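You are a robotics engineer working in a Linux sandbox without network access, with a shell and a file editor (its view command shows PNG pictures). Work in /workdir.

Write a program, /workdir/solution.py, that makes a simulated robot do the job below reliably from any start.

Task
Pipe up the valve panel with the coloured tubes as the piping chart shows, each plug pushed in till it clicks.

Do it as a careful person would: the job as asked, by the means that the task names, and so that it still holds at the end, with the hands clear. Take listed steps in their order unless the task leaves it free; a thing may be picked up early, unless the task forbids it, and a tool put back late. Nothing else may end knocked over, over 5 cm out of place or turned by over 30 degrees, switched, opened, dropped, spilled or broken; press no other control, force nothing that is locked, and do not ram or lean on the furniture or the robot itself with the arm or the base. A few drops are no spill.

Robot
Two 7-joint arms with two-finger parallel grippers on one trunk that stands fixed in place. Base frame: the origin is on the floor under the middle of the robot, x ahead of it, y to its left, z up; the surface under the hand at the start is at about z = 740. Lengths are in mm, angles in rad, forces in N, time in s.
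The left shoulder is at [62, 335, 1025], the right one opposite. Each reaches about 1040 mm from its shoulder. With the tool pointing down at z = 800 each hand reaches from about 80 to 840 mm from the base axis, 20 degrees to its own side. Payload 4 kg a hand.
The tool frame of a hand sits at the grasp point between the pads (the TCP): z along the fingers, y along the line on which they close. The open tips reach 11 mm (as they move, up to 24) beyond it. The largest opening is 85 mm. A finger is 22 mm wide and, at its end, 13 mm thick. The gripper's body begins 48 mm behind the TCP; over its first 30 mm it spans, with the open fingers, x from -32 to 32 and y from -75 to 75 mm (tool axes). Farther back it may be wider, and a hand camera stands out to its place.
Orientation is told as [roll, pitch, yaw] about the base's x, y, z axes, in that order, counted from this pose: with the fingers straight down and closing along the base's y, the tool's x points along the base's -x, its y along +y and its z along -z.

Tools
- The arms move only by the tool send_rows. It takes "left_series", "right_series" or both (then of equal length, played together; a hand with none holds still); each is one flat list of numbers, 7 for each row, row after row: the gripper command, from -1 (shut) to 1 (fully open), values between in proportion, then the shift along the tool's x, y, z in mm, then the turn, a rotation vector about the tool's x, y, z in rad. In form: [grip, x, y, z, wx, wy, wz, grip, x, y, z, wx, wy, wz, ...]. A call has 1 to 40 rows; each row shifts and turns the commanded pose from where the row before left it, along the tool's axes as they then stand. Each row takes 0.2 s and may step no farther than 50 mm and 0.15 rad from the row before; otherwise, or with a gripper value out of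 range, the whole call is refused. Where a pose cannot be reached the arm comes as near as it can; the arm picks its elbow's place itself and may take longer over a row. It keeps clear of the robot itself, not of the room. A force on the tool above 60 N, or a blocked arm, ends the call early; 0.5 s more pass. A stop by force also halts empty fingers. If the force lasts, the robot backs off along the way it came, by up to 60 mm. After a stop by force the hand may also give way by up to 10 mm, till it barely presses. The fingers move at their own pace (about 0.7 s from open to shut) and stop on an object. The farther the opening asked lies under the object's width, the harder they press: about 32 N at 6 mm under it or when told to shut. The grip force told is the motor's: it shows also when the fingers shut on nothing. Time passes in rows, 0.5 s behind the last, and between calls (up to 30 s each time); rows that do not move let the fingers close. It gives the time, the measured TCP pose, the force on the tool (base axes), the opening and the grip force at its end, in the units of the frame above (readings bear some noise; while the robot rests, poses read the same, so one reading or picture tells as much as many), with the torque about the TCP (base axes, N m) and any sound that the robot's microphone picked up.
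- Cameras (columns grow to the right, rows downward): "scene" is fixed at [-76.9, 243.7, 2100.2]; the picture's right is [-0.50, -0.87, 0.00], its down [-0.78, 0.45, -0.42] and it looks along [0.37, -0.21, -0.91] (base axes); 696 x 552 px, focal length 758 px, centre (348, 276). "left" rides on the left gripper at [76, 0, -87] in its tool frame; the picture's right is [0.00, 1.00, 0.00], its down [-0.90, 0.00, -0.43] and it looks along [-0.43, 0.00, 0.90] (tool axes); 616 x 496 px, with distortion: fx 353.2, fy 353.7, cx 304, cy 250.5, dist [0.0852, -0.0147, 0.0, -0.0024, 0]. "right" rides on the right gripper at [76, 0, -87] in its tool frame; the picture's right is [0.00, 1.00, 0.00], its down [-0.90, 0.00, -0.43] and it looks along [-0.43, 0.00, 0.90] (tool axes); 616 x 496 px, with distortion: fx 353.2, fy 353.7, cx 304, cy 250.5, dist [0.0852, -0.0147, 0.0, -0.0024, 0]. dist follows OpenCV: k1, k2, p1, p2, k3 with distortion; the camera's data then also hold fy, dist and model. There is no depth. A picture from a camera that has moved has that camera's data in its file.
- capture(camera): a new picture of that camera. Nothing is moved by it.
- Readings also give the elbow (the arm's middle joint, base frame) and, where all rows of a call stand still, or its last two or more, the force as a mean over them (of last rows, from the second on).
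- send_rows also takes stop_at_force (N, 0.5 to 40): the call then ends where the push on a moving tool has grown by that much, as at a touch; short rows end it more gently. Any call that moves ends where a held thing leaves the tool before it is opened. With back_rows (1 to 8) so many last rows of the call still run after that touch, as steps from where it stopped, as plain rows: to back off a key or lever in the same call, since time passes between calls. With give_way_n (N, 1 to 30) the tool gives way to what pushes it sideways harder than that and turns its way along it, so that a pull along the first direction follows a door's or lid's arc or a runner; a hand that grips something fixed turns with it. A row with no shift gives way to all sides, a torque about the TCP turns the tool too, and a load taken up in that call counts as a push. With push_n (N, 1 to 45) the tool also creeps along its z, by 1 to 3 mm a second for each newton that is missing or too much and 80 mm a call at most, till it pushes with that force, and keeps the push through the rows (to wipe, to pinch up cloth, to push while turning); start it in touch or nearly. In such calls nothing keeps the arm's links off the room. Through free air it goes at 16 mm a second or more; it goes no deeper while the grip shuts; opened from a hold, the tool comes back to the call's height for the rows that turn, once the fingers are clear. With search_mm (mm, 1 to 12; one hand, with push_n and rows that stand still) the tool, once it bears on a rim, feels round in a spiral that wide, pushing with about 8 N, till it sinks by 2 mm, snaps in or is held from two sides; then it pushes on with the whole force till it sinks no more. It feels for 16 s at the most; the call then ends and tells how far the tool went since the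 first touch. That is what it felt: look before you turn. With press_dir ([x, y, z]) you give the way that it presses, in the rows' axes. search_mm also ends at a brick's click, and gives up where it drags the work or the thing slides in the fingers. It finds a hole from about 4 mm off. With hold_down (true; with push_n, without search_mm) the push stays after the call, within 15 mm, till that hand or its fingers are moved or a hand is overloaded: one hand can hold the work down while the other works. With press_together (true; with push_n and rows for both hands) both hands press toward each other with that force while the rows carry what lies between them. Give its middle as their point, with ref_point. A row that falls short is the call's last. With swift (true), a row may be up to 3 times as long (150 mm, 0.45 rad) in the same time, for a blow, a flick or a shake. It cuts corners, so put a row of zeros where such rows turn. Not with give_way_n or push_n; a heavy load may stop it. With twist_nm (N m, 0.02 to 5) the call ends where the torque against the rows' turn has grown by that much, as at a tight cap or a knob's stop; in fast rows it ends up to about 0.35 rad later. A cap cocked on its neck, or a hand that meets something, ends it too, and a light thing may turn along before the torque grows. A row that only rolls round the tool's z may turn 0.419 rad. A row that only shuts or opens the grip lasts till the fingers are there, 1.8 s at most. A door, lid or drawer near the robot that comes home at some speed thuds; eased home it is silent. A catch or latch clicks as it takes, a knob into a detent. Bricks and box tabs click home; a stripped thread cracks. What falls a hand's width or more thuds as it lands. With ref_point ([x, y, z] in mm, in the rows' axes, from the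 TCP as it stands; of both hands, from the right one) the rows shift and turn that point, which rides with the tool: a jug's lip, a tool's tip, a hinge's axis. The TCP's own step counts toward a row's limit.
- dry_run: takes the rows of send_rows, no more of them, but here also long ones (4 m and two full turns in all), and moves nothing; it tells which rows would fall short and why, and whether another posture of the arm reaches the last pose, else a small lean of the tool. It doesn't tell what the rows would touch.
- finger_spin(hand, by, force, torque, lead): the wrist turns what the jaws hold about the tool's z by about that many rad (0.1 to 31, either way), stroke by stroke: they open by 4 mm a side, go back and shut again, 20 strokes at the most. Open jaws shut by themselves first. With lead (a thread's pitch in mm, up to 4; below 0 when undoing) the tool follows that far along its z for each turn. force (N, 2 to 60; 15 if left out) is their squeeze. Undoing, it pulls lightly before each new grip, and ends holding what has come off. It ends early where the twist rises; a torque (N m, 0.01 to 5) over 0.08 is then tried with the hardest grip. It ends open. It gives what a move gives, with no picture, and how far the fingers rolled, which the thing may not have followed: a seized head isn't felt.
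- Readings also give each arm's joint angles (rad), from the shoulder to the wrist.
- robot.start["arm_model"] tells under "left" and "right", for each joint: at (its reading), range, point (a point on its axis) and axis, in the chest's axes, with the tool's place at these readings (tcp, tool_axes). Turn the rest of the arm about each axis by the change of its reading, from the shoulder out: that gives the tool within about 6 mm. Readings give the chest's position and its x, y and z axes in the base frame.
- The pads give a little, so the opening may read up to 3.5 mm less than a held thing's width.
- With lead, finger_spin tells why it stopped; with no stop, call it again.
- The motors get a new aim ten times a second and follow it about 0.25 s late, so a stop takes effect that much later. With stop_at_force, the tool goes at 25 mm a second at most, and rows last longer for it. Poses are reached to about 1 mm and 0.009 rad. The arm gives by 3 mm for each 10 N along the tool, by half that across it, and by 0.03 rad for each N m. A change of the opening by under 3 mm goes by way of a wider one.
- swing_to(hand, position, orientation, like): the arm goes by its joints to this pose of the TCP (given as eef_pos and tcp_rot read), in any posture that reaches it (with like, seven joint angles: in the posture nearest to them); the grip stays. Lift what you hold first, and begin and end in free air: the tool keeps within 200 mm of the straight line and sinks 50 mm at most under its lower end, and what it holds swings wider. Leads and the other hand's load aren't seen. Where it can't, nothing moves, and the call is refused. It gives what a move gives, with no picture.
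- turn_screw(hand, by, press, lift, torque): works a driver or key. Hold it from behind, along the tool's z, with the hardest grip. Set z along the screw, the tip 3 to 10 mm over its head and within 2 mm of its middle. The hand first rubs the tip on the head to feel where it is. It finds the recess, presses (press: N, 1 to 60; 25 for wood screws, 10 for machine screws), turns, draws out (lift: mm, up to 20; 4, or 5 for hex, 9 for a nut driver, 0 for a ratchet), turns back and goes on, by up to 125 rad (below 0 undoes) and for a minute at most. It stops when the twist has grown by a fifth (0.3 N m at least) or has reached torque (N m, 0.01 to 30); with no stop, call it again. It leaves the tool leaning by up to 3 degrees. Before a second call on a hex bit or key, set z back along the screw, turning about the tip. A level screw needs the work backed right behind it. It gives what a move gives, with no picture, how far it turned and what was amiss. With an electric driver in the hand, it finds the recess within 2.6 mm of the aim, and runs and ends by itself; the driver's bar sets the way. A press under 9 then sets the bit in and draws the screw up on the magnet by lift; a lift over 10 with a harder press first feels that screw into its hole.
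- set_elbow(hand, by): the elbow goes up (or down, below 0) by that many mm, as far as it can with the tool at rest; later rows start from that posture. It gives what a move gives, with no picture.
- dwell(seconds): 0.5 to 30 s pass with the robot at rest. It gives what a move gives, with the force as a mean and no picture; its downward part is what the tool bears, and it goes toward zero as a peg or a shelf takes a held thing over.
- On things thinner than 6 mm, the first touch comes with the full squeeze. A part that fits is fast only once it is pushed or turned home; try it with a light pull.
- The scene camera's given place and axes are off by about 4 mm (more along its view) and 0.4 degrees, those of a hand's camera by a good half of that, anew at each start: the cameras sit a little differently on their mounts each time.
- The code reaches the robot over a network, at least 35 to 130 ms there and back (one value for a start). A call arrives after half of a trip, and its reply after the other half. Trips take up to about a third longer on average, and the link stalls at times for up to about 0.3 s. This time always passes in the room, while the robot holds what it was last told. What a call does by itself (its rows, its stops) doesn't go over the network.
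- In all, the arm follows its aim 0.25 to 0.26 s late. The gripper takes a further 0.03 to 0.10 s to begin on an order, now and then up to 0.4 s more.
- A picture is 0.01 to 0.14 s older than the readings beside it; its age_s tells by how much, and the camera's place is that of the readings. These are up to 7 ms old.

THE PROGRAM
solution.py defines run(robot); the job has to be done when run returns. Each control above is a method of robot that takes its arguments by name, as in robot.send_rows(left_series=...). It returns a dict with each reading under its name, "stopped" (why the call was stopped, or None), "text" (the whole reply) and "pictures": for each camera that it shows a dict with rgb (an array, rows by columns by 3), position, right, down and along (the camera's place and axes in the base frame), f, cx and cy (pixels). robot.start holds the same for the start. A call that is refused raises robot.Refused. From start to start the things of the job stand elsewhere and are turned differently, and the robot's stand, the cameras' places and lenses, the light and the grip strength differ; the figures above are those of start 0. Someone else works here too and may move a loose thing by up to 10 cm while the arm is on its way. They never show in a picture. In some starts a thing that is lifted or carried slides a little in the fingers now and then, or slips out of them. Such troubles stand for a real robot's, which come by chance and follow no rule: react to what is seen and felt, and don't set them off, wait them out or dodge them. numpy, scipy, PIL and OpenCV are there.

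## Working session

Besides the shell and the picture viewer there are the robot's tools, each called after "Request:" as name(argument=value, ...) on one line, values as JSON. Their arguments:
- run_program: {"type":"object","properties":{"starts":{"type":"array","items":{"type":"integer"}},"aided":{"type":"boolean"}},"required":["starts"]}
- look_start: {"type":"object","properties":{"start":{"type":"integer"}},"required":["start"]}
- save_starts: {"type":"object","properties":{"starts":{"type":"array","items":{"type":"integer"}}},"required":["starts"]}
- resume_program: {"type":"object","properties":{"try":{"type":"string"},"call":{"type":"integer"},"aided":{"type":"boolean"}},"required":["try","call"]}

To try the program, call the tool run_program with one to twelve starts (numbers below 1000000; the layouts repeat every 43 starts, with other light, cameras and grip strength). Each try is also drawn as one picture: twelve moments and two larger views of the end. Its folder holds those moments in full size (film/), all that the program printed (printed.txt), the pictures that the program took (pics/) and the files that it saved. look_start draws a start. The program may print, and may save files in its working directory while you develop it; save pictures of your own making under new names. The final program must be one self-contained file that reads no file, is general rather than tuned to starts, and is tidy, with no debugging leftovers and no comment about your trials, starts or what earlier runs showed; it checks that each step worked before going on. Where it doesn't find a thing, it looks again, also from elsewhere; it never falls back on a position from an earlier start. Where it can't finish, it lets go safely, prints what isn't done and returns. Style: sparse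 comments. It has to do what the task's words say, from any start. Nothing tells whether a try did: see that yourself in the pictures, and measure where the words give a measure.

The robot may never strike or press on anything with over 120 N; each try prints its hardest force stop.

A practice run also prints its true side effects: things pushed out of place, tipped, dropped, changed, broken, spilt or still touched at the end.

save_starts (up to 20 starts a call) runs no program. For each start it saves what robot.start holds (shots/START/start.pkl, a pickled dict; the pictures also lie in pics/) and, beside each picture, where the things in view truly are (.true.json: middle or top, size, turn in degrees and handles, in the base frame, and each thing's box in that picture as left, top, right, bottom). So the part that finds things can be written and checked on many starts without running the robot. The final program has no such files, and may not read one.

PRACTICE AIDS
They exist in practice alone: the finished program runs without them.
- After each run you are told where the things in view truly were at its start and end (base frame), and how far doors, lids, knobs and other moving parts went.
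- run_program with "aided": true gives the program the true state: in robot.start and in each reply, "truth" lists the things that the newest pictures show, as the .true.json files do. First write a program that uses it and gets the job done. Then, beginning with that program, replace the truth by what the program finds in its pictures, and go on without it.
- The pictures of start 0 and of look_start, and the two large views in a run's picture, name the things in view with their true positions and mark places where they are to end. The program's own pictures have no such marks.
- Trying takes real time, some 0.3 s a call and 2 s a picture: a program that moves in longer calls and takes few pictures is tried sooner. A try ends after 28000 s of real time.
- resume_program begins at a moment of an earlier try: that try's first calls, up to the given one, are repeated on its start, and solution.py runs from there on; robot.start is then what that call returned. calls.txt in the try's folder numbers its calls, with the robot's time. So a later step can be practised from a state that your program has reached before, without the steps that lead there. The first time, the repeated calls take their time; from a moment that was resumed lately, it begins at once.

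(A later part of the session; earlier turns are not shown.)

```bash
cd /workdir; cat dev/core.py dev/dbg.py dev/view.py
```

```text
import numpy as np
import cv2
from scipy import ndimage, optimize
from scipy.spatial.transform import Rotation

UP = np.array([0.0, 0.0, 1.0])
DOWNWARD = np.diag([-1.0, 1.0, -1.0])
SLANT = np.radians(45)
MID_YAW = {'left': np.radians(-205), 'right': np.radians(-120)}
OTHER = {'left': 'right', 'right': 'left'}


def unit(v):
    return np.asarray(v, float) / np.linalg.norm(v)


def wrap(angle):
    return (angle + np.pi) % (2 * np.pi) - np.pi


def rotation(vector):
    return Rotation.from_rotvec(vector).as_matrix()


def rotvec(matrix):
    return Rotation.from_matrix(matrix).as_rotvec()


def heading(angle):
    return np.array([np.cos(angle), np.sin(angle), 0.0])


def leaning(yaw, tilt):
    """Tool axes; with tilt > 0 the fingers point toward yaw and the camera is underneath."""
    return rotation(UP * yaw) @ rotation([0, -tilt, 0]) @ DOWNWARD


def lean_of(axes, hand):
    """Yaw and tilt of tool axes, the yaw counted within the span that the hand's wrist can turn through."""
    yaw = np.arctan2(-axes[0, 1], axes[1, 1])
    return MID_YAW[hand] + wrap(yaw - MID_YAW[hand]), np.arctan2(axes[:, 2] @ heading(yaw), -axes[2, 2])


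def sweep(hand, poses):
    """Key poses that lead from the first pose through the others, turning the way the wrist allows."""
    keys = []
    for (p0, axes0), (p1, axes1) in zip(poses, poses[1:]):
        a, b = np.array(lean_of(axes0, hand)), np.array(lean_of(axes1, hand))
        rolled = max(abs(axes0[2, 1]), abs(axes1[2, 1])) > 0.4
        n = 1 if rolled else int(np.ceil(max(1, abs(b - a).max() / 0.5)))
        keys += [(p0 + (p1 - p0) * i / n, leaning(*(a + (b - a) * i / n))) for i in range(1, n)] + [(p1, axes1)]
    return keys


def angle_between(axes, others):
    return np.linalg.norm(rotvec(axes.T @ others))


def aligned(axes, pin, direction):
    """The tool axes turned as little as possible so that pin (tool frame) points along direction."""
    now = axes @ pin
    hinge = np.cross(now, direction)
    return rotation(hinge / max(np.linalg.norm(hinge), 1e-9) * np.arccos(np.clip(now @ direction, -1, 1))) @ axes


class Arms:
    def __init__(self, robot):
        self.robot = robot
        self.state = robot.start
        self.gap = {hand: self.opening(hand) for hand in OTHER}
        self.sounds = []

    def call(self, tool, **arguments):
        self.state = getattr(self.robot, tool)(**arguments)
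        self.sounds += [line for line in self.state['text'].splitlines() if line.startswith('heard')]
        return self.state

    def heard(self, sound):
        """How often this sound has been heard so far."""
        return sum(line.count(sound) for line in self.sounds)

    def pose(self, hand):
        turn = Rotation.from_euler('xyz', self.state[hand + '_tcp_rot']).as_matrix()
        return np.array(self.state[hand + '_eef_pos']), turn @ DOWNWARD

    def opening(self, hand):
        return self.state[hand + '_opening']

    def force(self, hand):
        return np.array(self.state.get(hand + '_mean force', self.state[hand + '_wrist_force']))

    def row(self, hand, shift=(0, 0, 0), turn=(0, 0, 0)):
        return [float(v) for v in (min(1, self.gap[hand] / 42.5 - 1), *shift, *turn)]

    def plan(self, paths, step, turn):
        """Rows that lead one hand or both through their poses in step, easing in and out."""
        legs = {}
        for hand, poses in paths.items():
            keys = [self.pose(hand)] + sweep(hand, [self.pose(hand)] + list(poses))
            cost = [max(np.linalg.norm(b[0] - a[0]) / step, angle_between(a[1], b[1]) / turn, 1e-3)
                    for a, b in zip(keys, keys[1:])]
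            legs[hand] = keys, np.r_[0, np.cumsum(cost)]
        longest = max(marks[-1] for _, marks in legs.values())
        n = int(np.ceil(longest)) + (4 if longest > 1 else 0)
        pace = np.minimum(1, np.minimum(np.arange(n) + 0.5, n - 0.5 - np.arange(n)) / 4)
        series = {}
        for hand, (keys, marks) in legs.items():
            here, series[hand + '_series'] = keys[0], []
            for at in np.cumsum(pace) / pace.sum() * marks[-1]:
                i = min(np.searchsorted(marks, at), len(keys) - 1)
                f = (at - marks[i - 1]) / (marks[i] - marks[i - 1])
                (p0, a0), (p1, a1) = keys[i - 1], keys[i]
                p, axes = p0 + (p1 - p0) * f, a0 @ rotation(rotvec(a0.T @ a1) * f)
                series[hand + '_series'] += self.row(hand, here[1].T @ (p - here[0]), rotvec(here[1].T @ axes))
                here = p, axes
        return series

    def can_reach(self, **paths):
        try:
            self.dry = self.robot.dry_run(**self.plan(paths, 90, 0.35))['text']  #D
            return 'every row is in reach' in self.dry  #D
            return 'every row is in reach' in self.robot.dry_run(**self.plan(paths, 90, 0.35))['text']
        except self.robot.Refused:
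            self.dry = 'refused'  #D
            return False

    def can_visit(self, hand, poses):
        """Whether the hand can follow these poses and stop at each of them."""
        return all(self.can_reach(**{hand: poses[:n]}) for n in range(len(poses), 0, -1))

    def move(self, step=36.0, **paths):
        """Move if the whole way is in reach; tell whether the hands have arrived."""
        if not self.can_reach(**paths):
            return False
        series = self.plan(paths, step, min(0.125, step / 220))
        for i in range(0, max(map(len, series.values())), 280):
            if self.call('send_rows', **{name: rows[i:i + 280] for name, rows in series.items()})['stopped']:
                return False
        return all(self.is_at(hand, *poses[-1]) for hand, poses in paths.items())

    def is_at(self, hand, p, axes):
        here = self.pose(hand)
        return np.linalg.norm(here[0] - p) < 10 and angle_between(here[1], axes) < 0.06

    def nudge(self, hand, shift, rows=1, rest=0, **options):
        step = self.pose(hand)[1].T @ np.asarray(shift, float) / rows
        return self.call('send_rows', **{hand + '_series': self.row(hand, step) * rows + self.row(hand) * rest}, **options)

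    def set_gap(self, hand, gap):
        self.gap[hand] = gap
        self.call('send_rows', **{hand + '_series': self.row(hand)})

    def rest(self, seconds=0.5):
        self.call('dwell', seconds=seconds)

    def swing(self, hand, p, axes, like):
        angles = Rotation.from_matrix(axes @ DOWNWARD).as_euler('xyz')
        try:
            self.call('swing_to', hand=hand, position=p.tolist(), orientation=angles.tolist(), like=like)
        except self.robot.Refused:
            return False
        return self.is_at(hand, p, axes)


import pickle
LOG = open('log.txt', 'w')
def log(*a):
    print(*[np.round(x, 2).tolist() if isinstance(x, (np.ndarray, float)) else x for x in a], file=LOG, flush=True)
_call = Arms.call
def _logged(self, tool, **k):
    r = _call(self, tool, **k)
    self.ncall = getattr(self, 'ncall', 0) + 1
    hands = [h for h in ('left', 'right') if h + '_series' in k or k.get('hand') == h] or ['left', 'right']
    extra = [l for l in r['text'].splitlines() if not l.startswith(('left', 'right', 'chest', 'clock'))]
    if r['stopped'] and 'as much as was asked' not in r['stopped']: log('STOP t%.0f' % r['clock'], r['stopped'][:160])
    if 'heard' in r['text'] and 'snap' not in r['text']: log('SOUND t%.0f' % r['clock'], *[l for l in extra if 'heard' in l])
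    if tool == 'dwell': hands = hands[:1]
    for h in hands:
        log('  t%.1f' % r['clock'], h[0], r[h + '_eef_pos'], np.degrees(lean_of(self.pose(h)[1], h)).round().astype(int).tolist(),
            'F', r.get(h + '_mean force', r[h + '_wrist_force']), 'o', r[h + '_opening'], 'q', np.round(r[h + '_joint angles'], 1).tolist(), 'ez', round(r[h + '_elbow'][2]), *extra)
    return r
Arms.call = _logged
_reach = Arms.can_reach
def _lreach(self, **paths):
    ok = _reach(self, **paths)
    if not ok: log('NOREACH', *[x for h, p in paths.items() for x in (h, p[-1][0].round(), np.degrees(lean_of(p[-1][1], h)).round())], self.dry[:150])
    return ok
Arms.can_reach = _lreach
NPIC = [0]
def cap(A, c, tag='', **extra):
    r = A.robot.capture(camera=c); NPIC[0] += 1
    name = f'c{NPIC[0]:03d}_{c}_{tag}'
    pickle.dump(dict(r, state={k: v for k, v in A.state.items() if k not in ('pictures', 'truth')}, **extra), open(name + '.pkl', 'wb'))
    log('pic', name); A.truth = r.get('truth', [])
    return r
def truly(A, p):
    T = [t for t in A.truth if 'plug' in t['name']]
    if not T: return ''
    t = min(T, key=lambda t: np.linalg.norm(t['centre'] - p))
    return 'TRUE %s tilt %s' % (np.round(t['centre'] - p, 1).tolist(), t.get('tilt'))


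FINGER_ROW = 275


class View:
    """One hand-camera picture; mount is the camera's correction, a shift and a turn in its own axes."""

    def __init__(self, picture, mount=np.zeros(6), white=np.ones(3)):
        self.rgb = (picture['rgb'] / white).astype(np.float32)
        u, _, v = np.linalg.svd(np.column_stack([picture['right'], picture['down'], picture['along']]))
        self.given = np.array(picture['position'], float), u @ v
        self.focal = np.array([picture['f'], picture.get('fy', picture['f'])])
        self.centre = np.array([picture['cx'], picture['cy']], float)
        self.lens = np.array(picture.get('dist', np.zeros(5)), float)
        self.remount(mount)

    def remount(self, mount):
        self.eye = self.given[0] + self.given[1] @ mount[:3]
        self.axes = self.given[1] @ rotation(mount[3:])

    def project(self, points):
        c = (points - self.eye) @ self.axes
        depth = np.maximum(c[..., 2], 1e-3)
        x, y = np.clip(c[..., 0] / depth, -1.5, 1.5), np.clip(c[..., 1] / depth, -1.5, 1.5)
        k1, k2, p1, p2, k3 = self.lens
        r = x * x + y * y
        g = 1 + r * (k1 + r * (k2 + r * k3))
        bent = np.stack([x * g + 2 * p1 * x * y + p2 * (r + 2 * x * x), y * g + p1 * (r + 2 * y * y) + 2 * p2 * x * y], -1)
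        return bent * self.focal + self.centre

    def sample(self, image, points, outside=0.0):
        """The image's values where the points project."""
        pixels = self.project(points)
        return ndimage.map_coordinates(image, [pixels[..., 1], pixels[..., 0]], order=1, cval=outside)

    def rays(self, pixels):
        x = cv2.undistortPoints(((pixels - self.centre) / self.focal).reshape(-1, 1, 2), np.eye(3), self.lens)[:, 0]
        d = np.c_[x, np.ones(len(x))] @ self.axes.T
        return d / np.linalg.norm(d, axis=1)[:, None]

    def likeness(self, colour):
        """Per pixel, from 0 to 1, how well it matches a tube colour or the pins' brass."""
        r, g, b = np.moveaxis(self.rgb, 2, 0)
        value, low, high = {
            'red': lambda: ((r - np.maximum(g, b)) / (r + 20), 0.22, 0.42),
            'blue': lambda: (np.minimum(b - r, 2.5 * (b - g)) / (b + 20), 0.33, 0.48),
            'yellow': lambda: (np.minimum(g - b, 2 * (r - b)) / (r + 20), 0.2, 0.42),
            'brass': lambda: (np.minimum(r - b, 1.6 * (g - b)) / (r + 20), 0.16, 0.34),
        }[colour]()
        return np.clip((value - low) / (high - low), 0, 1)

    def blueness(self):
        r, g, b = np.moveaxis(self.rgb, 2, 0)
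        return (b - r) / (r + g + b + 60)


def plane(x0, x1, y0, y1, z, step=1.0):
    x, y = np.meshgrid(np.arange(x0, x1, step), np.arange(y0, y1, step), indexing='ij')
    return np.stack([x, y, np.full_like(x, z)], -1)
```

```bash
cd /workdir; sed -n 1,420p dev/job.py
```

```text
# Tool frame, in a slanted grip: the pin's direction, the way square to it toward the wrist, and the plug's middle.
PIN = np.array([np.sin(SLANT), 0.0, np.cos(SLANT)])
BEHIND = np.array([np.cos(SLANT), 0.0, -np.sin(SLANT)])
TABLE_GRIP = np.array([1.3, 0.0, 27.2])
AIR_GRIP = np.array([4.8, 0.0, 25.4])
OPEN = 24.0
# The gripper's outline as (half width, half thickness, z), with the fingers at OPEN.
GRIPPER = ((26, 11, 24), (28, 12, -5), (45, 13, -28), (53, 15, -45), (67, 15, -70), (36, 34, -60), (40, 40, -130), (50, 50, -200))
PARK = {'left': (np.array([480.0, 330.0, 1080.0]), leaning(np.radians(-80), SLANT)),
        'right': (np.array([500.0, -420.0, 1080.0]), leaning(np.radians(-20), np.radians(25)))}
POSTURE = {'left': [-0.5, 0.4, 0, 1.8, -0.8, 1.3, -1.0], 'right': [0.3, 0.3, 0, 1.6, 0.3, 1.1, 1.9]}
# Where each hand views the panel from: (ahead, left, height), (yaw, tilt).
SURVEY = {'left': [((10, 20, 130), (-270, -35)), ((-10, 60, 170), (-180, -25)), ((30, 110, 150), (-80, 30))],
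          'right': [((20, -30, 200), (-90, -15)), ((-10, -30, 130), (-170, -35)), ((20, 0, 230), (-10, 0)), ((-20, 0, 115), (-10, 35))]}
CHART = [('yellow', 1), ('yellow', 0), ('blue', 3), ('blue', 2), ('red', 4), ('red', 5)]
# How much farther a hand may lean to right its plug before its camera comes too low.
ASKEW = {'left': 0.2, 'right': 0.38}
ATTEMPTS = 8


class Setback(Exception):
    pass


def holding(middle, axes, grip):
    """The tool pose at which a plug gripped at grip (tool frame) has its middle at middle."""
    return middle - axes @ grip, axes


def beside(middle, axes, behind, above=0, aside=0):
    """The tool pose that stops short of taking a hanging plug by these distances."""
    return holding(middle + axes @ (behind * BEHIND - above * PIN - [0, aside, 0]), axes, AIR_GRIP)


def raised(pose, height):
    return np.r_[pose[0][:2], max(pose[0][2], TABLE_Z + height)], pose[1]


def finger_mask(pose, middle):
    """A test for rays that meet a finger of the hand at pose before they get to middle."""
    def hidden(eye, rays):
        origin, d = (eye - pose[0]) @ pose[1], rays @ pose[1] + 1e-9
        hit = np.zeros(len(rays), bool)
        for side in (-1, 1):
            a, b = (([-11.5, 6.5 * side, -60] - origin) / d, ([11.5, 22 * side, 24.5] - origin) / d)
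            enter, leave = np.minimum(a, b).max(1), np.maximum(a, b).min(1)
            hit |= (enter < leave) & (enter < rays @ (middle - eye) + 3)
        return hit
    return hidden


class Job:
    def __init__(self, robot):
        self.robot = robot
        self.arms = Arms(robot)
        self.mount = {hand: np.zeros(6) for hand in OTHER}
        self.white = {hand: np.ones(3) for hand in OTHER}
        self.grip = {}
        self.pin = {}
        self.attempted = []
        self.plugs = np.full((2, 6), None)

    def view(self, hand, tag=''):
        return View(cap(self.arms, hand, tag, mount=self.mount[hand], white=self.white[hand], ports=getattr(self, 'ports', None), grip=dict(self.grip))['pictures'][hand], self.mount[hand], self.white[hand])  #D
        return View(self.robot.capture(camera=hand)['pictures'][hand], self.mount[hand], self.white[hand])

    def spot(self, ahead, left, height):
        """A point measured from the middle of the front row of ports, at the table."""
        middle = self.ports[0].mean(0)
        return np.r_[middle[:2], TABLE_Z + height] + ahead * heading(self.yaw) + left * heading(self.yaw + np.pi / 2)

    def located(self, points):
        """The inverse of spot: ahead, left and height of the points."""
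        return ((points - self.spot(0, 0, 0)) @ rotation(UP * self.yaw)).T

    def facing(self, yaw, tilt=45):
        return leaning(self.yaw + np.radians(yaw), np.radians(tilt))

    def holds(self, hand):
        return hand in self.grip and 10.5 < self.arms.opening(hand) < 17

    def check_grips(self):
        for hand in self.grip:
            if not self.holds(hand):
                raise Setback(f'the {hand} hand has no plug')

    def move(self, step=36.0, **paths):
        arrived = self.arms.move(step, **paths)
        self.check_grips()
        if not arrived:
            raise Setback('a move did not get there')

    def travel(self, hand, goal, ways=(), step=36.0):
        """Go to goal by the first way that is in reach, else by the joints; either way the wrist ends unflipped."""
        arms = self.arms
        for way in [*ways, []]:
            if arms.can_reach(**{hand: way + [goal]}):
                arms.move(step, **{hand: way + [goal]})
                break
        if not arms.is_at(hand, *goal) or arms.state[hand + '_joint angles'][5] < 0:
            log('SWING t%.0f' % arms.state['clock'], hand, arms.state[hand + '_joint angles'])  #D
            arms.move(step, **{hand: [raised(arms.pose(hand), 320)]})
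            arms.swing(hand, *goal, POSTURE[hand])
        return arms.is_at(hand, *goal)

    def take(self, hand, grip):
        self.arms.set_gap(hand, 0)
        self.grip[hand], self.pin[hand] = grip, PIN
        self.check_grips()

    def let_go(self, hand, back=45):
        self.grip.pop(hand, None)
        self.arms.set_gap(hand, max(OPEN, self.arms.gap[hand]))
        p, axes = self.arms.pose(hand)
        self.arms.move(18, **{hand: [(p - back * axes[:, 2], axes)]})

    def carrying(self, hand, middle, axes):
        """The pose near axes at which the hand's plug stands upright at middle."""
        return holding(middle, aligned(axes, self.pin[hand], -UP), self.grip[hand])

    def park(self, hand):
        p, axes = self.arms.pose(hand)
        outward = np.array([0, np.copysign(150, PARK[hand][0][1]), 0])
        ways = [[raised((p, axes), 290)], [raised((p, axes), 180), raised((p + outward, axes), 200), raised((p + outward, axes), 290)]]
        return self.travel(hand, PARK[hand], ways)

    def unfold(self):
        arms = self.arms
        arms.gap = dict.fromkeys(OTHER, OPEN)
        arms.move(**{hand: [raised(arms.pose(hand), 360)] for hand in OTHER})
        for hand in ('right', 'left'):
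            p, axes = PARK[hand]
            if not any(arms.swing(hand, p + shift, axes, POSTURE[hand]) for shift in ([0, 0, 0], [50, 0, 50], [-40, 0, 80])):
                raise Setback(f'the {hand} arm cannot get into its working posture')

    def look(self, hand, p, axes):
        """A list with the view from this pose, empty if the hand cannot get there."""
        if not self.travel(hand, (p, axes), [[raised(self.arms.pose(hand), 250)]]):
            return []
        self.arms.rest()
        return [self.view(hand, 's')]

    def search_panel(self, views):
        """Add views from above until the panel is found in them, and take that as its place."""
        for x, y, yaw, tilt in ((560, 50, -90, 0), (510, 0, -180, -20), (510, 130, -180, -20), (510, -130, -180, -20), (600, 0, -180, -20)):
            views += self.look('left', np.array([x, y, 1080.0]), leaning(*np.radians([yaw, tilt])))
            panel = find_panel(views, self.plugs.ravel()) if len(views) > 1 else None
            if panel is not None:
                return self.place_panel(panel)
        raise Setback('the valve panel is not in sight')

    def place_panel(self, panel):
        self.panel, self.ports, self.yaw = panel, port_grid(*panel), panel[2]

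    def follow_panel(self):
        """Make sure that the panel still stands where it did, else find it anew."""
        views = self.look('left', self.spot(-20, 0, 340), self.facing(-180, -20))
        seen = [any(find_ring(view, port, 6) is not None for view in views) for port in self.ports[np.equal(self.plugs, None)]]
        log('FOLLOW', sum(seen), len(seen), self.plugs.ravel().tolist())  #D
        if np.mean(seen) < 0.5:
            self.search_panel(views)
            views += self.look('left', self.spot(-10, 60, 220), self.facing(-180, -25))
            self.place_panel(fit_panel({'left': views, 'right': []}, self.panel, self.plugs.ravel(), self.mount)[0])
            log('SOUND MOVED', self.panel)  #D

    def survey(self):
        """Find the panel and measure it, together with both cameras' mounts, from several sides."""
        views = {hand: [] for hand in OTHER}
        self.search_panel(views['left'])
        for hand, poses in SURVEY.items():
            for spot, lean in poses:
                if self.arms.move(**{hand: [(self.spot(*spot), self.facing(*lean))]}):
                    self.arms.rest()
                    views[hand].append(self.view(hand, 's'))
            self.park(hand)
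        panel, self.mount = fit_panel(views, self.panel, self.plugs.ravel(), self.mount)
        self.place_panel(panel)
        self.white = {hand: white_of(views[hand], self.ports) for hand in OTHER}
        log('panel', panel, self.mount['left'] * [1, 1, 1, 57, 57, 57], self.mount['right'] * [1, 1, 1, 57, 57, 57], [len(v) for v in views.values()])  #D

    def meets_panel(self, pose, narrower=0.0):
        hull = np.array([[s * thick, t * (wide - narrower), z] for wide, thick, z in GRIPPER for s in (-1, 1) for t in (-1, 1)])
        ahead, left, height = self.located(pose[0] + hull @ pose[1].T)
        piped = left < (2.5 - min(np.flatnonzero(self.plugs[0]), default=99)) * PORT_PITCH + 45
        plate = (abs(left) < 190) & (ahead > -42) & (height < 12)
        block = (abs(left) < 174) & (ahead > -33) & (height < 49)
        return np.any(plate | block | (piped & (ahead > -14) & (height < 125)))

    def scan_table(self, sideways):
        views = [view for left in sideways for view in self.look('left', self.spot(-148, left, 350), self.facing(-180, 0))]
        return self.map_table(views)

    def map_table(self, views):
        if not views:
            raise Setback('the table cannot be viewed')
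        x, y, _ = self.spot(0, 0, 0)
        return TableMap(views, x - 350, x + 150, y - 450, y + 450)

    def pinned_tube(self):
        """The side (1 for the left) and the outer part of a tube that runs in under a corner of the panel, or None."""
        table = self.scan_table([0])

        def where(colour, ahead, left):
            spots = [self.spot(a, b, 0) for a in ahead for b in left]
            return np.array(spots)[table.at(table.layers[colour], np.array(spots), np.zeros(len(spots)), [0], [0])[:, 0] > 0.4]

        for side in (1, -1):
            for colour in COLOURS:
                if len(where(colour, [-38, -36], side * np.arange(60, 184))) and not len(where(colour, range(-50, -30), [side * 183])):
                    table = self.map_table(self.look('left', self.spot(-20, 150 * side, 300), self.facing(-180, -20)))
                    outside = where(colour, range(-35, 40), side * np.arange(204, 212))
                    if len(outside):
                        return side, outside.mean(0)
        return None

    def free_tube(self, side, point):
        """Lift that end of the panel a little by its front block, and draw the tube at point out from under it."""
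        arms = self.arms
        puller, lifter = ('left', 'right')[::side]
        pinch = holding(point + 0.5 * UP, self.facing(-90, 28 * side), [11 * side, 0, 23.5])
        block = self.spot(-7, 112 * side, 54), self.facing(-90, 0)
        self.park('left')
        arms.gap.update({puller: 26, lifter: 62})
        try:
            self.move(**{lifter: [raised(block, 200), raised(block, 90)]})
            self.move(12, **{lifter: [block]})
            self.move(**{puller: [raised(pinch, 200), raised(pinch, 70)]})
            self.descend(puller, pinch)
            for hand in OTHER:
                arms.set_gap(hand, 0)
            log('SOUND BLOCK', arms.opening(lifter), arms.opening(puller), arms.force(lifter))  #D
            for _ in range(4):
                arms.nudge(lifter, 5 * UP, rows=3, rest=2)
                log('SOUND LIFT', arms.force(puller), arms.force(lifter), arms.pose(lifter)[0][2] - TABLE_Z)  #D
            cap(arms, 'scene', 'x')  #D
            for _ in range(6):
                arms.nudge(puller, -10 * heading(self.yaw) + 0.5 * UP, rows=3, rest=2)
                log('SOUND PULL', arms.force(puller), arms.force(lifter), arms.opening(puller))  #D
                if np.linalg.norm(arms.force(puller)) > 15:
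                    break
            cap(arms, 'scene', 'x')  #D
            for _ in range(12):
                if arms.force(lifter)[2] > -3:
                    break
                arms.nudge(lifter, -2.5 * UP, rest=3)
                log('SOUND LOWER', arms.force(lifter), arms.pose(lifter)[0][2] - TABLE_Z)  #D
        except Setback as setback:
            print(f'freeing a tube: {setback}')
        for hand, gap in ((puller, 26), (lifter, 62)):
            arms.set_gap(hand, gap)
            arms.move(20, **{hand: [raised(arms.pose(hand), 200)]})
            arms.gap[hand] = OPEN
            self.park(hand)

    def slant_pose(self, middle, yaw):
        return holding(np.r_[middle[:2], LYING_Z], leaning(yaw + np.pi, -SLANT), TABLE_GRIP)

    def slant_cost(self, table, middle, yaw):
        """How badly the fingers would land beside a lying plug."""
        if self.meets_panel(self.slant_pose(middle, yaw)):
            return np.inf
        across = np.arange(10.5, 26, 1.5)
        return (table.cover('anything', middle, yaw, np.arange(-17, -4, 1.5), across)
                + 2 * table.cover('plugs', middle, yaw, np.arange(-25, 5, 2), across))

    def tried(self, point):
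        return sum(np.linalg.norm(point - p) < 15 for p in self.attempted)

    def look_closely(self, pose, point, yaw):
        """Hover short of a pose on the table and map what lies around point; None if the pose is out of reach."""
        p, axes = pose
        above = p + 70 * UP - 45 * heading(yaw)
        path = [(above + 100 * UP, axes), (above, axes)]
        if not self.arms.can_visit('left', path + [pose]):
            return None
        self.attempted.append(point)
        self.move(left=path)
        self.arms.rest()
        return TableMap([self.view('left', 'p')], point[0] - 70, point[0] + 70, point[1] - 70, point[1] + 70)

    def descend(self, hand, pose):
        """Bring the fingertips down until they touch the table."""
        p, axes = pose
        self.move(**{hand: [(p + 40 * UP, axes), (p + 14 * UP, axes)]})
        for _ in range(3):
            self.arms.nudge(hand, (p[2] - 4 - self.arms.pose(hand)[0][2]) * UP, rows=6, stop_at_force=2.5)
            height = self.arms.pose(hand)[0][2] - p[2]
            log('touch', height)  #D
            if height < 3:
                break
        if height > 7:
            raise Setback('the fingers came down on something')
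        self.arms.nudge(hand, UP)

    def pick_plug(self, colour, middle, yaw):
        """Grip a lying plug at a slant, leaning back over its tube; False if it is out of reach."""
        self.arms.gap['left'] = OPEN
        table = self.look_closely(self.slant_pose(middle, yaw), middle, yaw)
        if table is None:
            return False
        near = [(m, y) for m, y, _ in table.plugs(colour) if np.linalg.norm(m - middle) < 20 and abs(wrap(y - yaw)) < 0.5]
        if not near:
            raise Setback('the plug is no longer where it lay')
        middle, yaw = min(near, key=lambda plug: np.linalg.norm(plug[0] - middle))
        sight = PlugSight(table.views[0], colour, middle, heading(yaw), 5)
        middle, axis, _ = fit_plug([sight], lambda x: (middle + [x[0], x[1], 0], heading(yaw + x[2])), np.array([2, 2, 0.05]))
        yaw = np.arctan2(axis[1], axis[0])
        log('close', middle, np.degrees(yaw), np.array(sight.match(middle, axis)), 'cost', self.slant_cost(table, middle, yaw), truly(self.arms, middle))  #D
        if self.meets_panel(self.slant_pose(middle, yaw), 3):
            raise Setback('the plug lies too near the panel')
        self.descend('left', self.slant_pose(middle, yaw))
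        self.take('left', TABLE_GRIP)
        # Straight up at first, so that any tube lying across this one slides off.
        p, axes = self.arms.pose('left')
        path = [(p + 60 * UP, axes), (p + 170 * UP - 45 * axis, axes)]
        self.move(14, left=path if self.arms.can_reach(left=path) else path[:1])
        return True

    def pinches(self, table, colour):
        """Places to pinch a lying tube, best first, each as (point, yaw toward the near plug, tool pose)."""
        plugs = table.plugs(colour)
        options = []
        for point, yaw in table.strands(colour):
            behind = [(np.linalg.norm(m - point), pin) for m, pin, _ in plugs if (m - point) @ heading(pin) > 0.9 * np.linalg.norm(m - point)]
            distance, toward = min(behind, default=(130, np.copysign(np.pi / 2, point[1])))
            yaw += np.pi * (np.cos(yaw - toward) < 0)
            cost = (table.cover('anything', point, yaw, np.arange(-16, 10, 2), np.arange(5, 22, 1.5))
                    + abs(min(distance, 130) - 40) / 1500 + 0.03 * self.tried(point))
            for tilt, roll in ((0.5, 0), (0.25, 0), (0.25, 0.2), (0.1, 0.35)):
                axes = rotation(heading(yaw) * -roll * np.sign(np.sin(yaw - self.yaw))) @ leaning(yaw + np.pi, -tilt)
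                pose = holding(np.r_[point[:2], TABLE_Z + 0.5 + 7 * roll], axes, [-11, 0, 23.5])
                if not self.meets_panel(pose, 5):
                    options.append((cost + roll / 10, point, yaw, pose))
                    break
        return [option[1:] for option in sorted(options, key=lambda option: option[0])]

    def clear_shift(self, table, point, yaw):
        """The shift that takes the plug ahead of point to a free place."""
        def cost(shift):
            middle = point + 40 * heading(yaw) + shift
            ahead, left, _ = self.located(middle)
            return (min(self.slant_cost(table, middle + 12 * heading(self.yaw), yaw), 1) + min(self.slant_cost(table, middle, yaw), 1)
                    + table.cover('anything', middle, yaw, np.arange(-45, 26, 3), np.arange(0, 30, 2))
                    + np.linalg.norm(shift) / 2000 + (max(0, -230 - ahead) + max(0, abs(left) - 220)) / 200)

        return min((a * heading(yaw) + b * heading(yaw + np.pi / 2) for a in range(-20, 81, 20) for b in range(-120, 121, 10)), key=cost)

    def drag_clear(self, colour, table, point, yaw, pose):
        """Pinch a tube behind a hemmed-in plug and set that end down in the open; False if it is out of reach."""
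        arms = self.arms
        arms.gap['left'] = 14
        close = self.look_closely(pose, point, yaw)
        if close is None:
            return False
        near = [option for option in self.pinches(close, colour) if np.linalg.norm(option[0] - point) < 12 and np.cos(option[1] - yaw) > 0.85]
        if not near:
            raise Setback('the tube is no longer where it lay')
        point, yaw, pose = near[0]
        shift = self.clear_shift(table, point, yaw)
        self.descend('left', pose)
        arms.set_gap('left', 0)
        log('pinch', point, arms.opening('left'), 'shift', shift)  #D
        p, axes = arms.pose('left')
        arms.move(12, left=[(p + 25 * UP + 0.1 * shift, axes), (p + 25 * UP + shift, axes), (p + 4 * UP + shift, axes)])
        arms.set_gap('left', 14)
        p, axes = arms.pose('left')
        self.move(25, left=[(p + 50 * UP, axes), (p + 170 * UP - 45 * heading(yaw), axes)])
        return True

    def make_room(self, colour, table):
        options = self.pinches(table, colour)
        while options:
            if self.drag_clear(colour, table, *options[0]):
                return True
            options = [option for option in options if np.linalg.norm(option[0] - options[0][0]) > 20]
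        return False

    def pick(self, colour):
        """Lift a tube of this colour by one of its plugs with the left hand."""
        sideways = [0]
        for limit in (0.05, 0.12, 0.15, 0.2, 0.4):
            table = self.scan_table(sideways)
            plugs = [(self.slant_cost(table, m, yaw) + 0.03 * self.tried(m), m, yaw) for m, yaw, _ in table.plugs(colour)]
            plugs.sort(key=lambda plug: plug[0] + 0.03 * table.burden(colour, *plug[1:]) - 0.005 * np.sin(plug[2]))
            log('plugs', *[[round(float(c), 2), round(float(table.burden(colour, m, yaw)), 1), *np.r_[m[:2], np.degrees(yaw)].round().astype(int).tolist()] for c, m, yaw in plugs])  #D
            if any(self.pick_plug(colour, m, yaw) for cost, m, yaw in plugs if cost < limit):
                return
            if len(sideways) > 1 and limit < 0.4:
                self.make_room(colour, table)
            sideways = [130, -130]
        raise Setback(f'no {colour} tube can be picked up')

    def find_hanging(self, colour, views, around, span):
        """The middle and axis of the plug that hangs near around, or None."""
        volume = around + np.mgrid[-span[0]:span[0]:3, -span[0]:span[0]:3, -span[1]:span[1]:3].reshape(3, -1).T
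        volume = volume[(volume[:, 2] > TABLE_Z + 30) & (self.located(volume)[0] < -25)]
        score = 1
        for view in views:
            size = 4 * view.focal[0] / np.linalg.norm(around - view.eye)
            score = score * view.sample(ndimage.gaussian_filter(view.likeness(colour), size), volume)
        blob = volume[score.argmax()]
        sights = [PlugSight(view, colour, blob, np.zeros(3), 21) for view in views]
        guesses = [-UP] + [rotation(heading(angle) * tilt) @ -UP for tilt in (0.6, 1.2) for angle in np.arange(8) * np.pi / 4]
        guesses.sort(key=lambda a: sum(np.sum(sight.misfit(blob + 3.5 * a, a, 1.5) ** 2) for sight in sights))
        fits = [fit_plug(sights, lambda x: (blob + 3.5 * lean + x[:3], unit(lean + x[3:])), np.repeat([5, 0.2], 3)) for lean in guesses[:3]]
        middle, axis, _ = min(fits, key=lambda fit: fit[2])
        body, pin = np.array([sight.match(middle, axis) for sight in sights]).T
        log('hanging', middle, 'tilt', round(np.degrees(np.arccos(-axis[2]))), body, pin, truly(self.arms, middle))  #D
        unblocked = all(sight.paint.sum() < 0.5 * len(sight.paint) for sight in sights)
        return (middle, axis) if unblocked and body.mean() > 0.55 and (pin.max() > 0.3 or body.min() > 0.7) else None

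    def settled_plug(self, colour, around, span):
        """Wait until the hanging plug has stopped swinging; its middle, its axis and the views of it."""
        last, misses = None, 0
        for _ in range(16):
            self.arms.rest(0.5 if last is None else 1.1)
            self.check_grips()
            views = [self.view(hand, 'h') for hand in OTHER]
```

```bash
cd /workdir; sed -n 420,730p dev/job.py
```

```text
            views = [self.view(hand, 'h') for hand in OTHER]
            plug = self.find_hanging(colour, views, around, span)
            misses += plug is None
            if misses > 4:
                break
            if plug and last and np.linalg.norm(plug[0] - last[0]) < 2 and plug[1] @ last[1] > np.cos(0.15):
                return (*plug, views)
            last = plug
        raise Setback('no plug hangs still under the hand')

    def best_grasp(self, middle, axis, usual):
        """How far the right hand must turn from its usual axes to take a leaning plug, and those axes."""
        options = [rotation(axis * angle) @ aligned(usual, PIN, axis) for angle in np.radians(np.arange(-120, 121, 15))]
        for axes in sorted(options, key=lambda axes: angle_between(usual, axes)):
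            ahead, left, up = axes[:, 2] @ rotation(UP * self.yaw)
            path = [beside(middle, axes, 50, 15), beside(middle, axes, 0)]
            if (-0.86 < up < -0.4 and -1.1 < np.arctan2(left, ahead) < 0.8 and angle_between(usual, axes) < 2.1
                    and not self.meets_panel(path[1]) and self.arms.can_visit('right', path)):
                return angle_between(usual, axes), axes
        return np.inf, usual

    def presenting(self, middle, axis, place, usual):
        """The left hand's pose at which its hanging plug is near place and leans a way that the right can take."""
        p, axes = self.arms.pose('left')
        yaw, options = np.degrees(lean_of(axes, 'left')[0] - self.yaw), []
        for turn in range(-125, 126, 25) if axis[2] > -np.cos(0.4) else ():
            spin = rotation(UP * np.radians(turn))
            pose = place + spin @ (p - middle), spin @ axes
            if not turn or (-175 < yaw + turn < -45 and self.arms.can_reach(left=[pose])):
                options.append((min(self.best_grasp(place, spin @ axis, usual)[0], 9) + 0.4 * (turn != 0) + abs(turn) / 500, pose))
                log('TURN tilt', round(np.degrees(np.arccos(-axis[2]))), 'az', round(np.degrees(np.arctan2(axis[1], axis[0]) - self.yaw)), 'yaw', round(yaw), turn, round(options[-1][0], 1))  #D
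        return min(options, key=lambda option: option[0])[1] if options else (place + p - middle, axes)

    def hold_out(self, pose):
        p, axes = self.arms.pose('left')
        top = raised((self.spot(-150, 0.4 * (p - self.spot(0, 0, 0))[1], 0), axes), 330)[0]
        turn = max(lean_of(axes, 'left')[0], -np.pi)
        if not self.travel('left', pose, [[(top, leaning(turn, lean))] for lean in (0, -0.3, 0.3) if p[2] < TABLE_Z + 280], 22):
            raise Setback('the tube cannot be held out')
        self.check_grips()

    def hand_over(self, colour, attempt):
        """The left hand lets the tube's free end hang, and the right hand takes that plug in the air."""
        arms = self.arms
        yaw, usual = -80 - 10 * (attempt % 2), self.facing((0, -15, 10)[attempt % 3])
        place = np.maximum(self.spot(-110, 60, 105), [410, 50, 0]) + [0, 25 * (attempt % 2), 0]
        over = holding(place + 195 * UP - 50 * heading(self.yaw + np.radians(yaw)), self.facing(yaw, 33), self.grip['left'])
        self.hold_out(over)
        arms.gap['right'] = 85
        self.move(right=[beside(place, usual, 90, 55, 15)])
        arms.rest(1)
        middle, axis = (self.find_hanging(colour, [self.view(hand, 'h') for hand in OTHER], place, (70, 70))
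                        or self.settled_plug(colour, place, (100, 100))[:2])
        for _ in range(3):
            pose = self.presenting(middle, axis, place, usual)
            if np.linalg.norm(middle - place) < 35 and angle_between(pose[1], arms.pose('left')[1]) < 0.1:
                break
            self.move(12, left=[pose])
            middle, axis, _ = self.settled_plug(colour, place, (50, 50))
        # A view from aside and one from the front together show which way the plug leans.
        self.move(right=[beside(middle, usual, 50, 48, 60)])
        middle, axis, views = self.settled_plug(colour, middle, (45, 20))
        axes = usual if axis[2] < -np.cos(0.12) else self.best_grasp(middle, axis, usual)[1]
        arms.gap['right'] = 44
        self.move(right=[beside(middle, axes, 50, 15)])
        arms.rest()
        middle, axis = (self.find_hanging(colour, views + [self.view('right', 'f')], middle, (12, 12))
                        or self.settled_plug(colour, middle, (40, 20))[:2])
        log('GRASP tilt', round(np.degrees(np.arccos(-axis[2]))), 'twist', round(np.degrees(angle_between(usual, axes))), 'off', round(np.degrees(np.arccos(min(1, axes @ PIN @ axis)))))  #D
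        if axes @ PIN @ axis < np.cos(0.12) and arms.can_reach(right=[beside(middle, aligned(axes, PIN, axis), 0)]):
            axes = aligned(axes, PIN, axis)
        self.move(15, right=[beside(middle, axes, 40), beside(middle, axes, 0)])
        self.take('right', AIR_GRIP)
        if max(angle_between(usual, axes), angle_between(over[1], arms.pose('left')[1])) > 0.5:
            self.move(25, left=[over], right=[beside(place, usual, 0, 30)])

    def lay_down(self, hand):
        """Lay the hand's tube on the table in front of the panel."""
        side = 1 if hand == 'left' else -1
        axes = self.facing(-90 * side if hand == 'left' else -60, 10)
        start, end = (np.maximum(self.spot(-130, left * side, height), [400, -400, 0]) for left, height in ((-60, 270), (130, 60)))
        if self.travel(hand, (start, axes), step=20):
            self.arms.move(20, **{hand: [(end, axes)]})
        self.let_go(hand)
        self.park(hand)

    def port_yaw(self, hand, port):
        if hand == 'left':
            return -80
        return np.clip(np.degrees(np.arctan2(port[1] + 335, port[0] - 62)) - 45, -20, 0)

    def watch_pose(self, hand, port):
        """Where a hand's camera sees the other hand's pin over this port from the side."""
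        yaw, side = (-75, -25) if hand == 'left' else (self.port_yaw(hand, port), 40)
        axes = self.facing(yaw)
        return holding(port + 105 * UP - 138 * heading(self.yaw + np.radians(yaw)) + side * axes[:, 1], axes, AIR_GRIP)

    def centre(self, view, port):
        """Shift the view so that the port's ring (giving 2), or else its neighbours' (1), appear where they should."""
        for certainty, ports in ((2, [port]), (1, self.ports[np.linalg.norm(self.ports - port, axis=2) < 120])):
            shifts = [ring - p for p in ports for ring in [find_ring(view, p)] if ring is not None]
            if shifts:
                self.shifts.append(np.median(shifts, 0)[:2].round(1).tolist() + [len(ports)])  #D
                view.eye = view.eye - np.median(shifts, 0)
                return certainty
        return 0

    def gauge(self, hand, colour, port, before):
        """Measure the plug in the hand against the port's ring with both cameras."""
        self.arms.rest()
        self.check_grips()
        p, axes = self.arms.pose(hand)
        grip, pin = self.grip[hand], self.pin[hand]
        self.shifts = []  #D
        views = [self.view(camera, 'g') for camera in (hand, OTHER[hand])]
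        if sum(self.centre(view, port) for view in views) < 2:
            self.fumbled = hand
            raise Setback('the port is not where it was')
        middle, axis = p + axes @ grip, axes @ pin
        hidden = finger_mask((p, axes), middle)
        sights = [PlugSight(views[0], colour, middle, axis, 10, hidden, weights=(0.3, 0.3)),
                  PlugSight(views[1], colour, middle, axis, 10, hidden, before, weights=(1, 2))]

        def place(x):
            return middle + x[:3], axes @ rotation([0, x[3], 0]) @ pin

        found, lean, misfit = fit_plug(sights, lambda x: place(np.r_[x, 0]), np.full(3, 1.7))
        turned = min((fit_plug(sights, place, np.array([1.7, 1.7, 1.7, 0.15]), [0, 0, 0, turn]) for turn in (-0.3, 0.3)), key=lambda fit: fit[2])
        free = np.arctan2(*(turned[1] @ axes)[::2]) - SLANT  #D
        if turned[2] < 0.8 * misfit:
            found, lean, _ = turned
        self.grip[hand], self.pin[hand] = (found - p) @ axes, lean @ axes
        log('gauge tip', found + PIN_TIP * lean - port, 'grip', self.grip[hand], 'turn', round(np.degrees(free)), self.shifts, np.array([s.match(found, lean) for s in sights]).ravel(), truly(self.arms, found))  #D
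        if not -0.65 < np.arctan2(*self.pin[hand][::2]) - SLANT < ASKEW[hand]:
            self.fumbled = hand
            raise Setback('the plug sits askew in the hand')
        return np.linalg.norm((found + PIN_TIP * lean - port)[:2]) + 25 * np.linalg.norm(axis - lean)

    def depth(self, hand, port):
        p, axes = self.arms.pose(hand)
        return port[2] + PIN_TIP - (p + axes @ self.grip[hand])[2]

    def press(self, hand, port):
        """Push down step by step, yielding sideways, until the plug clicks or will go no farther."""
        arms = self.arms
        snaps = arms.heard('snap')
        clicked = False
        for _ in range(16):
            force = arms.force(hand)
            log('   tip', [0, 0, -round(float(self.depth(hand, port)), 1)])  #D
            if clicked or force[2] > 19 or (force[2] > 9 and self.depth(hand, port) < 4):
                break
            arms.nudge(hand, np.r_[0.5 * force[:2], -2.5], rest=3)
            self.check_grips()
            clicked = arms.heard('snap') > snaps
        if clicked:
            arms.nudge(hand, np.r_[0.5 * force[:2], -2.0], rest=3)
        log('INSERT', hand, ['snap'] if clicked else [])  #D
        arms.nudge(hand, 0.7 * arms.force(hand), rest=2)
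        return clicked

    def insert(self, hand, colour, port, before):
        arms = self.arms
        axes = self.facing(self.port_yaw(hand, port))
        ahead = heading(lean_of(axes, hand)[0])
        for probe in (0, 0, 3, -3, 6, -6):
            self.move(20, **{hand: [self.carrying(hand, port + (PIN_TIP + 13) * UP, axes)]})
            for _ in range(3):
                error = self.gauge(hand, colour, port, before)
                self.move(**{hand: [self.carrying(hand, port + (PIN_TIP + 9) * UP, axes)]})
                if error < 2:
                    break
            arms.nudge(hand, probe * ahead - 9 * UP, rows=3, rest=3)
            for regrip in range(3):
                if self.press(hand, port):
                    return self.let_go(hand)
                if regrip == 2 or self.depth(hand, port) < 5 or self.gauge(hand, colour, port, before) > 4 or self.depth(hand, port) < 6:
                    break
                # The fingertips have met the block before the click: grip higher.
                arms.set_gap(hand, 22)
                arms.nudge(hand, 4 * UP, rest=1)
                self.take(hand, self.grip[hand] + 4 * PIN)
            arms.nudge(hand, 25 * UP, rows=5)
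            self.check_grips()
        self.fumbled = hand
        raise Setback('the plug does not click in')

    def bring(self, front, rear):
        """With a plug in each hand, bring the left one over the rear port and the right one to watch."""
        left, right = self.facing(-80), self.facing(self.port_yaw('right', front))
        p, axes = self.arms.pose('right')
        high = np.r_[(p + axes @ self.grip['right'])[:2], TABLE_Z + 230]
        watch = self.watch_pose('right', rear)
        self.move(25, left=[self.carrying('left', high + rear - front, left)],
                  right=[self.carrying('right', high - 25 * heading(self.yaw), right)])
        self.move(25, left=[self.carrying('left', rear + 184 * UP, left)], right=[raised(watch, 250)])
        self.move(25, left=[self.carrying('left', rear + 80 * UP, left)], right=[watch])

    def unplug(self, port):
        pose = holding(port + 7.5 * UP, self.facing(-80), TABLE_GRIP)
        outside = pose[0] - 50 * pose[1][:, 2], pose[1]
        self.arms.gap['left'] = 30
        self.move(left=[raised(outside, 290), outside])
        self.move(12, left=[pose])
        self.seated = False
        self.take('left', TABLE_GRIP)
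        pops = self.arms.heard('pop')
        self.arms.nudge('left', 30 * UP, rows=8)
        self.seated = not self.holds('left') and self.arms.heard('pop') == pops
        self.check_grips()
        self.move(20, left=[raised(self.arms.pose('left'), 330)])

    def regroup(self, front, give_up):
        """After a setback: free the hands that have no good hold and get everything up into clear air."""
        arms = self.arms
        if self.seated and self.holds('right') and (self.fumbled or give_up):
            arms.move(20, right=[raised(arms.pose('right'), 125)])
            arms.move(20, right=[self.carrying('right', front - 70 * heading(self.yaw) - 10 * UP, arms.pose('right')[1])])
            self.let_go('right')
        if all(map(self.holds, OTHER)):
            arms.move(25, **{hand: [raised(arms.pose(hand), 300)] for hand in OTHER})
            self.let_go(self.fumbled or 'right', 70)
        self.fumbled = None
        empty = [hand for hand in OTHER if not self.holds(hand)]
        for hand in empty:
            self.let_go(hand)
        for hand in empty:
            self.park(hand)
        for hand in filter(self.holds, OTHER):
            arms.move(20, **{hand: [raised(arms.pose(hand), 130 if self.seated else 320)]})
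            if give_up or (hand == 'right' and not self.seated):
                self.lay_down(hand)

    def plug_rear(self, colour, front, rear, attempt):
        if 'left' not in self.grip:
            self.pick(colour)
        self.hand_over(colour, attempt)
        self.bring(front, rear)
        self.arms.rest()
        self.insert('left', colour, rear, self.view('right', 'b'))
        self.seated = True
        p, axes = self.arms.pose('left')
        self.move(25, left=[(p - 60 * axes[:, 2], axes)])

    def plug_front(self, colour, front):
        self.move(25, right=[self.carrying('right', front + 90 * UP, self.facing(self.port_yaw('right', front)))])
        self.move(25, left=[self.watch_pose('left', front)])
        self.arms.rest()
        self.insert('right', colour, front, self.view('left', 'b'))
        p, axes = self.arms.pose('right')
        self.arms.move(right=[(p - 70 * axes[:, 2], axes)])
        self.view('right', 'd')  #D
        self.park('right')

    def connect(self, column):
        colour, valve = CHART[column]
        self.seated, self.fumbled, self.attempted = False, None, []
        for attempt in range(ATTEMPTS):
            try:
                self.plugs[1, valve] = colour if self.seated else None
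                if not self.grip:
                    self.follow_panel()
                front, rear = self.ports[0, column], self.ports[1, valve]
                if self.seated and 'right' not in self.grip:
                    self.unplug(rear)
                if not self.seated:
                    self.plug_rear(colour, front, rear, attempt)
                self.plug_front(colour, front)
                self.plugs[0, column] = self.plugs[1, valve] = colour
                return
            except (Setback, self.robot.Refused) as setback:
                log('SETBACK t%.0f' % self.arms.state['clock'], setback, [self.arms.opening(h) for h in OTHER])  #D
                cap(self.arms, 'scene', 'x')  #D
                print(f'{colour} tube, attempt {attempt + 1}: {setback}')
                self.regroup(self.ports[0, column], attempt % 4 == 3)
                if attempt >= 3 and self.arms.state['clock'] > 1500: raise Setback('debug time limit')  #D
        self.plugs[1, valve] = colour if self.seated else None


def run(robot):
    job = Job(robot)
    try:
        job.unfold()
        job.survey()
        for _ in range(3):
            pinned = job.pinned_tube()
            if not pinned:
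                break
            job.free_tube(*pinned)
            job.survey()
        for column in sorted(range(6), key=lambda k: -CHART[k][1]):
            log('=== TUBE', column + 1, CHART[column][0], 't%.0f' % job.arms.state['clock'])  #D
            job.connect(column)
        job.park('left')
        job.arms.move(right=[(job.spot(-90, 0, 220), job.facing(0, 20))])  #D
        job.view('right', 'e')  #D
    except (Setback, robot.Refused) as setback:
        print(f'stopped: {setback}')
        for hand in list(job.grip):
            job.lay_down(hand)
    missing = [str(column + 1) for column in range(6) if not job.plugs[0, column]]
    print(f'not done: the tubes of ports {", ".join(missing)}' if missing else 'all six tubes have clicked in at both ends')
```

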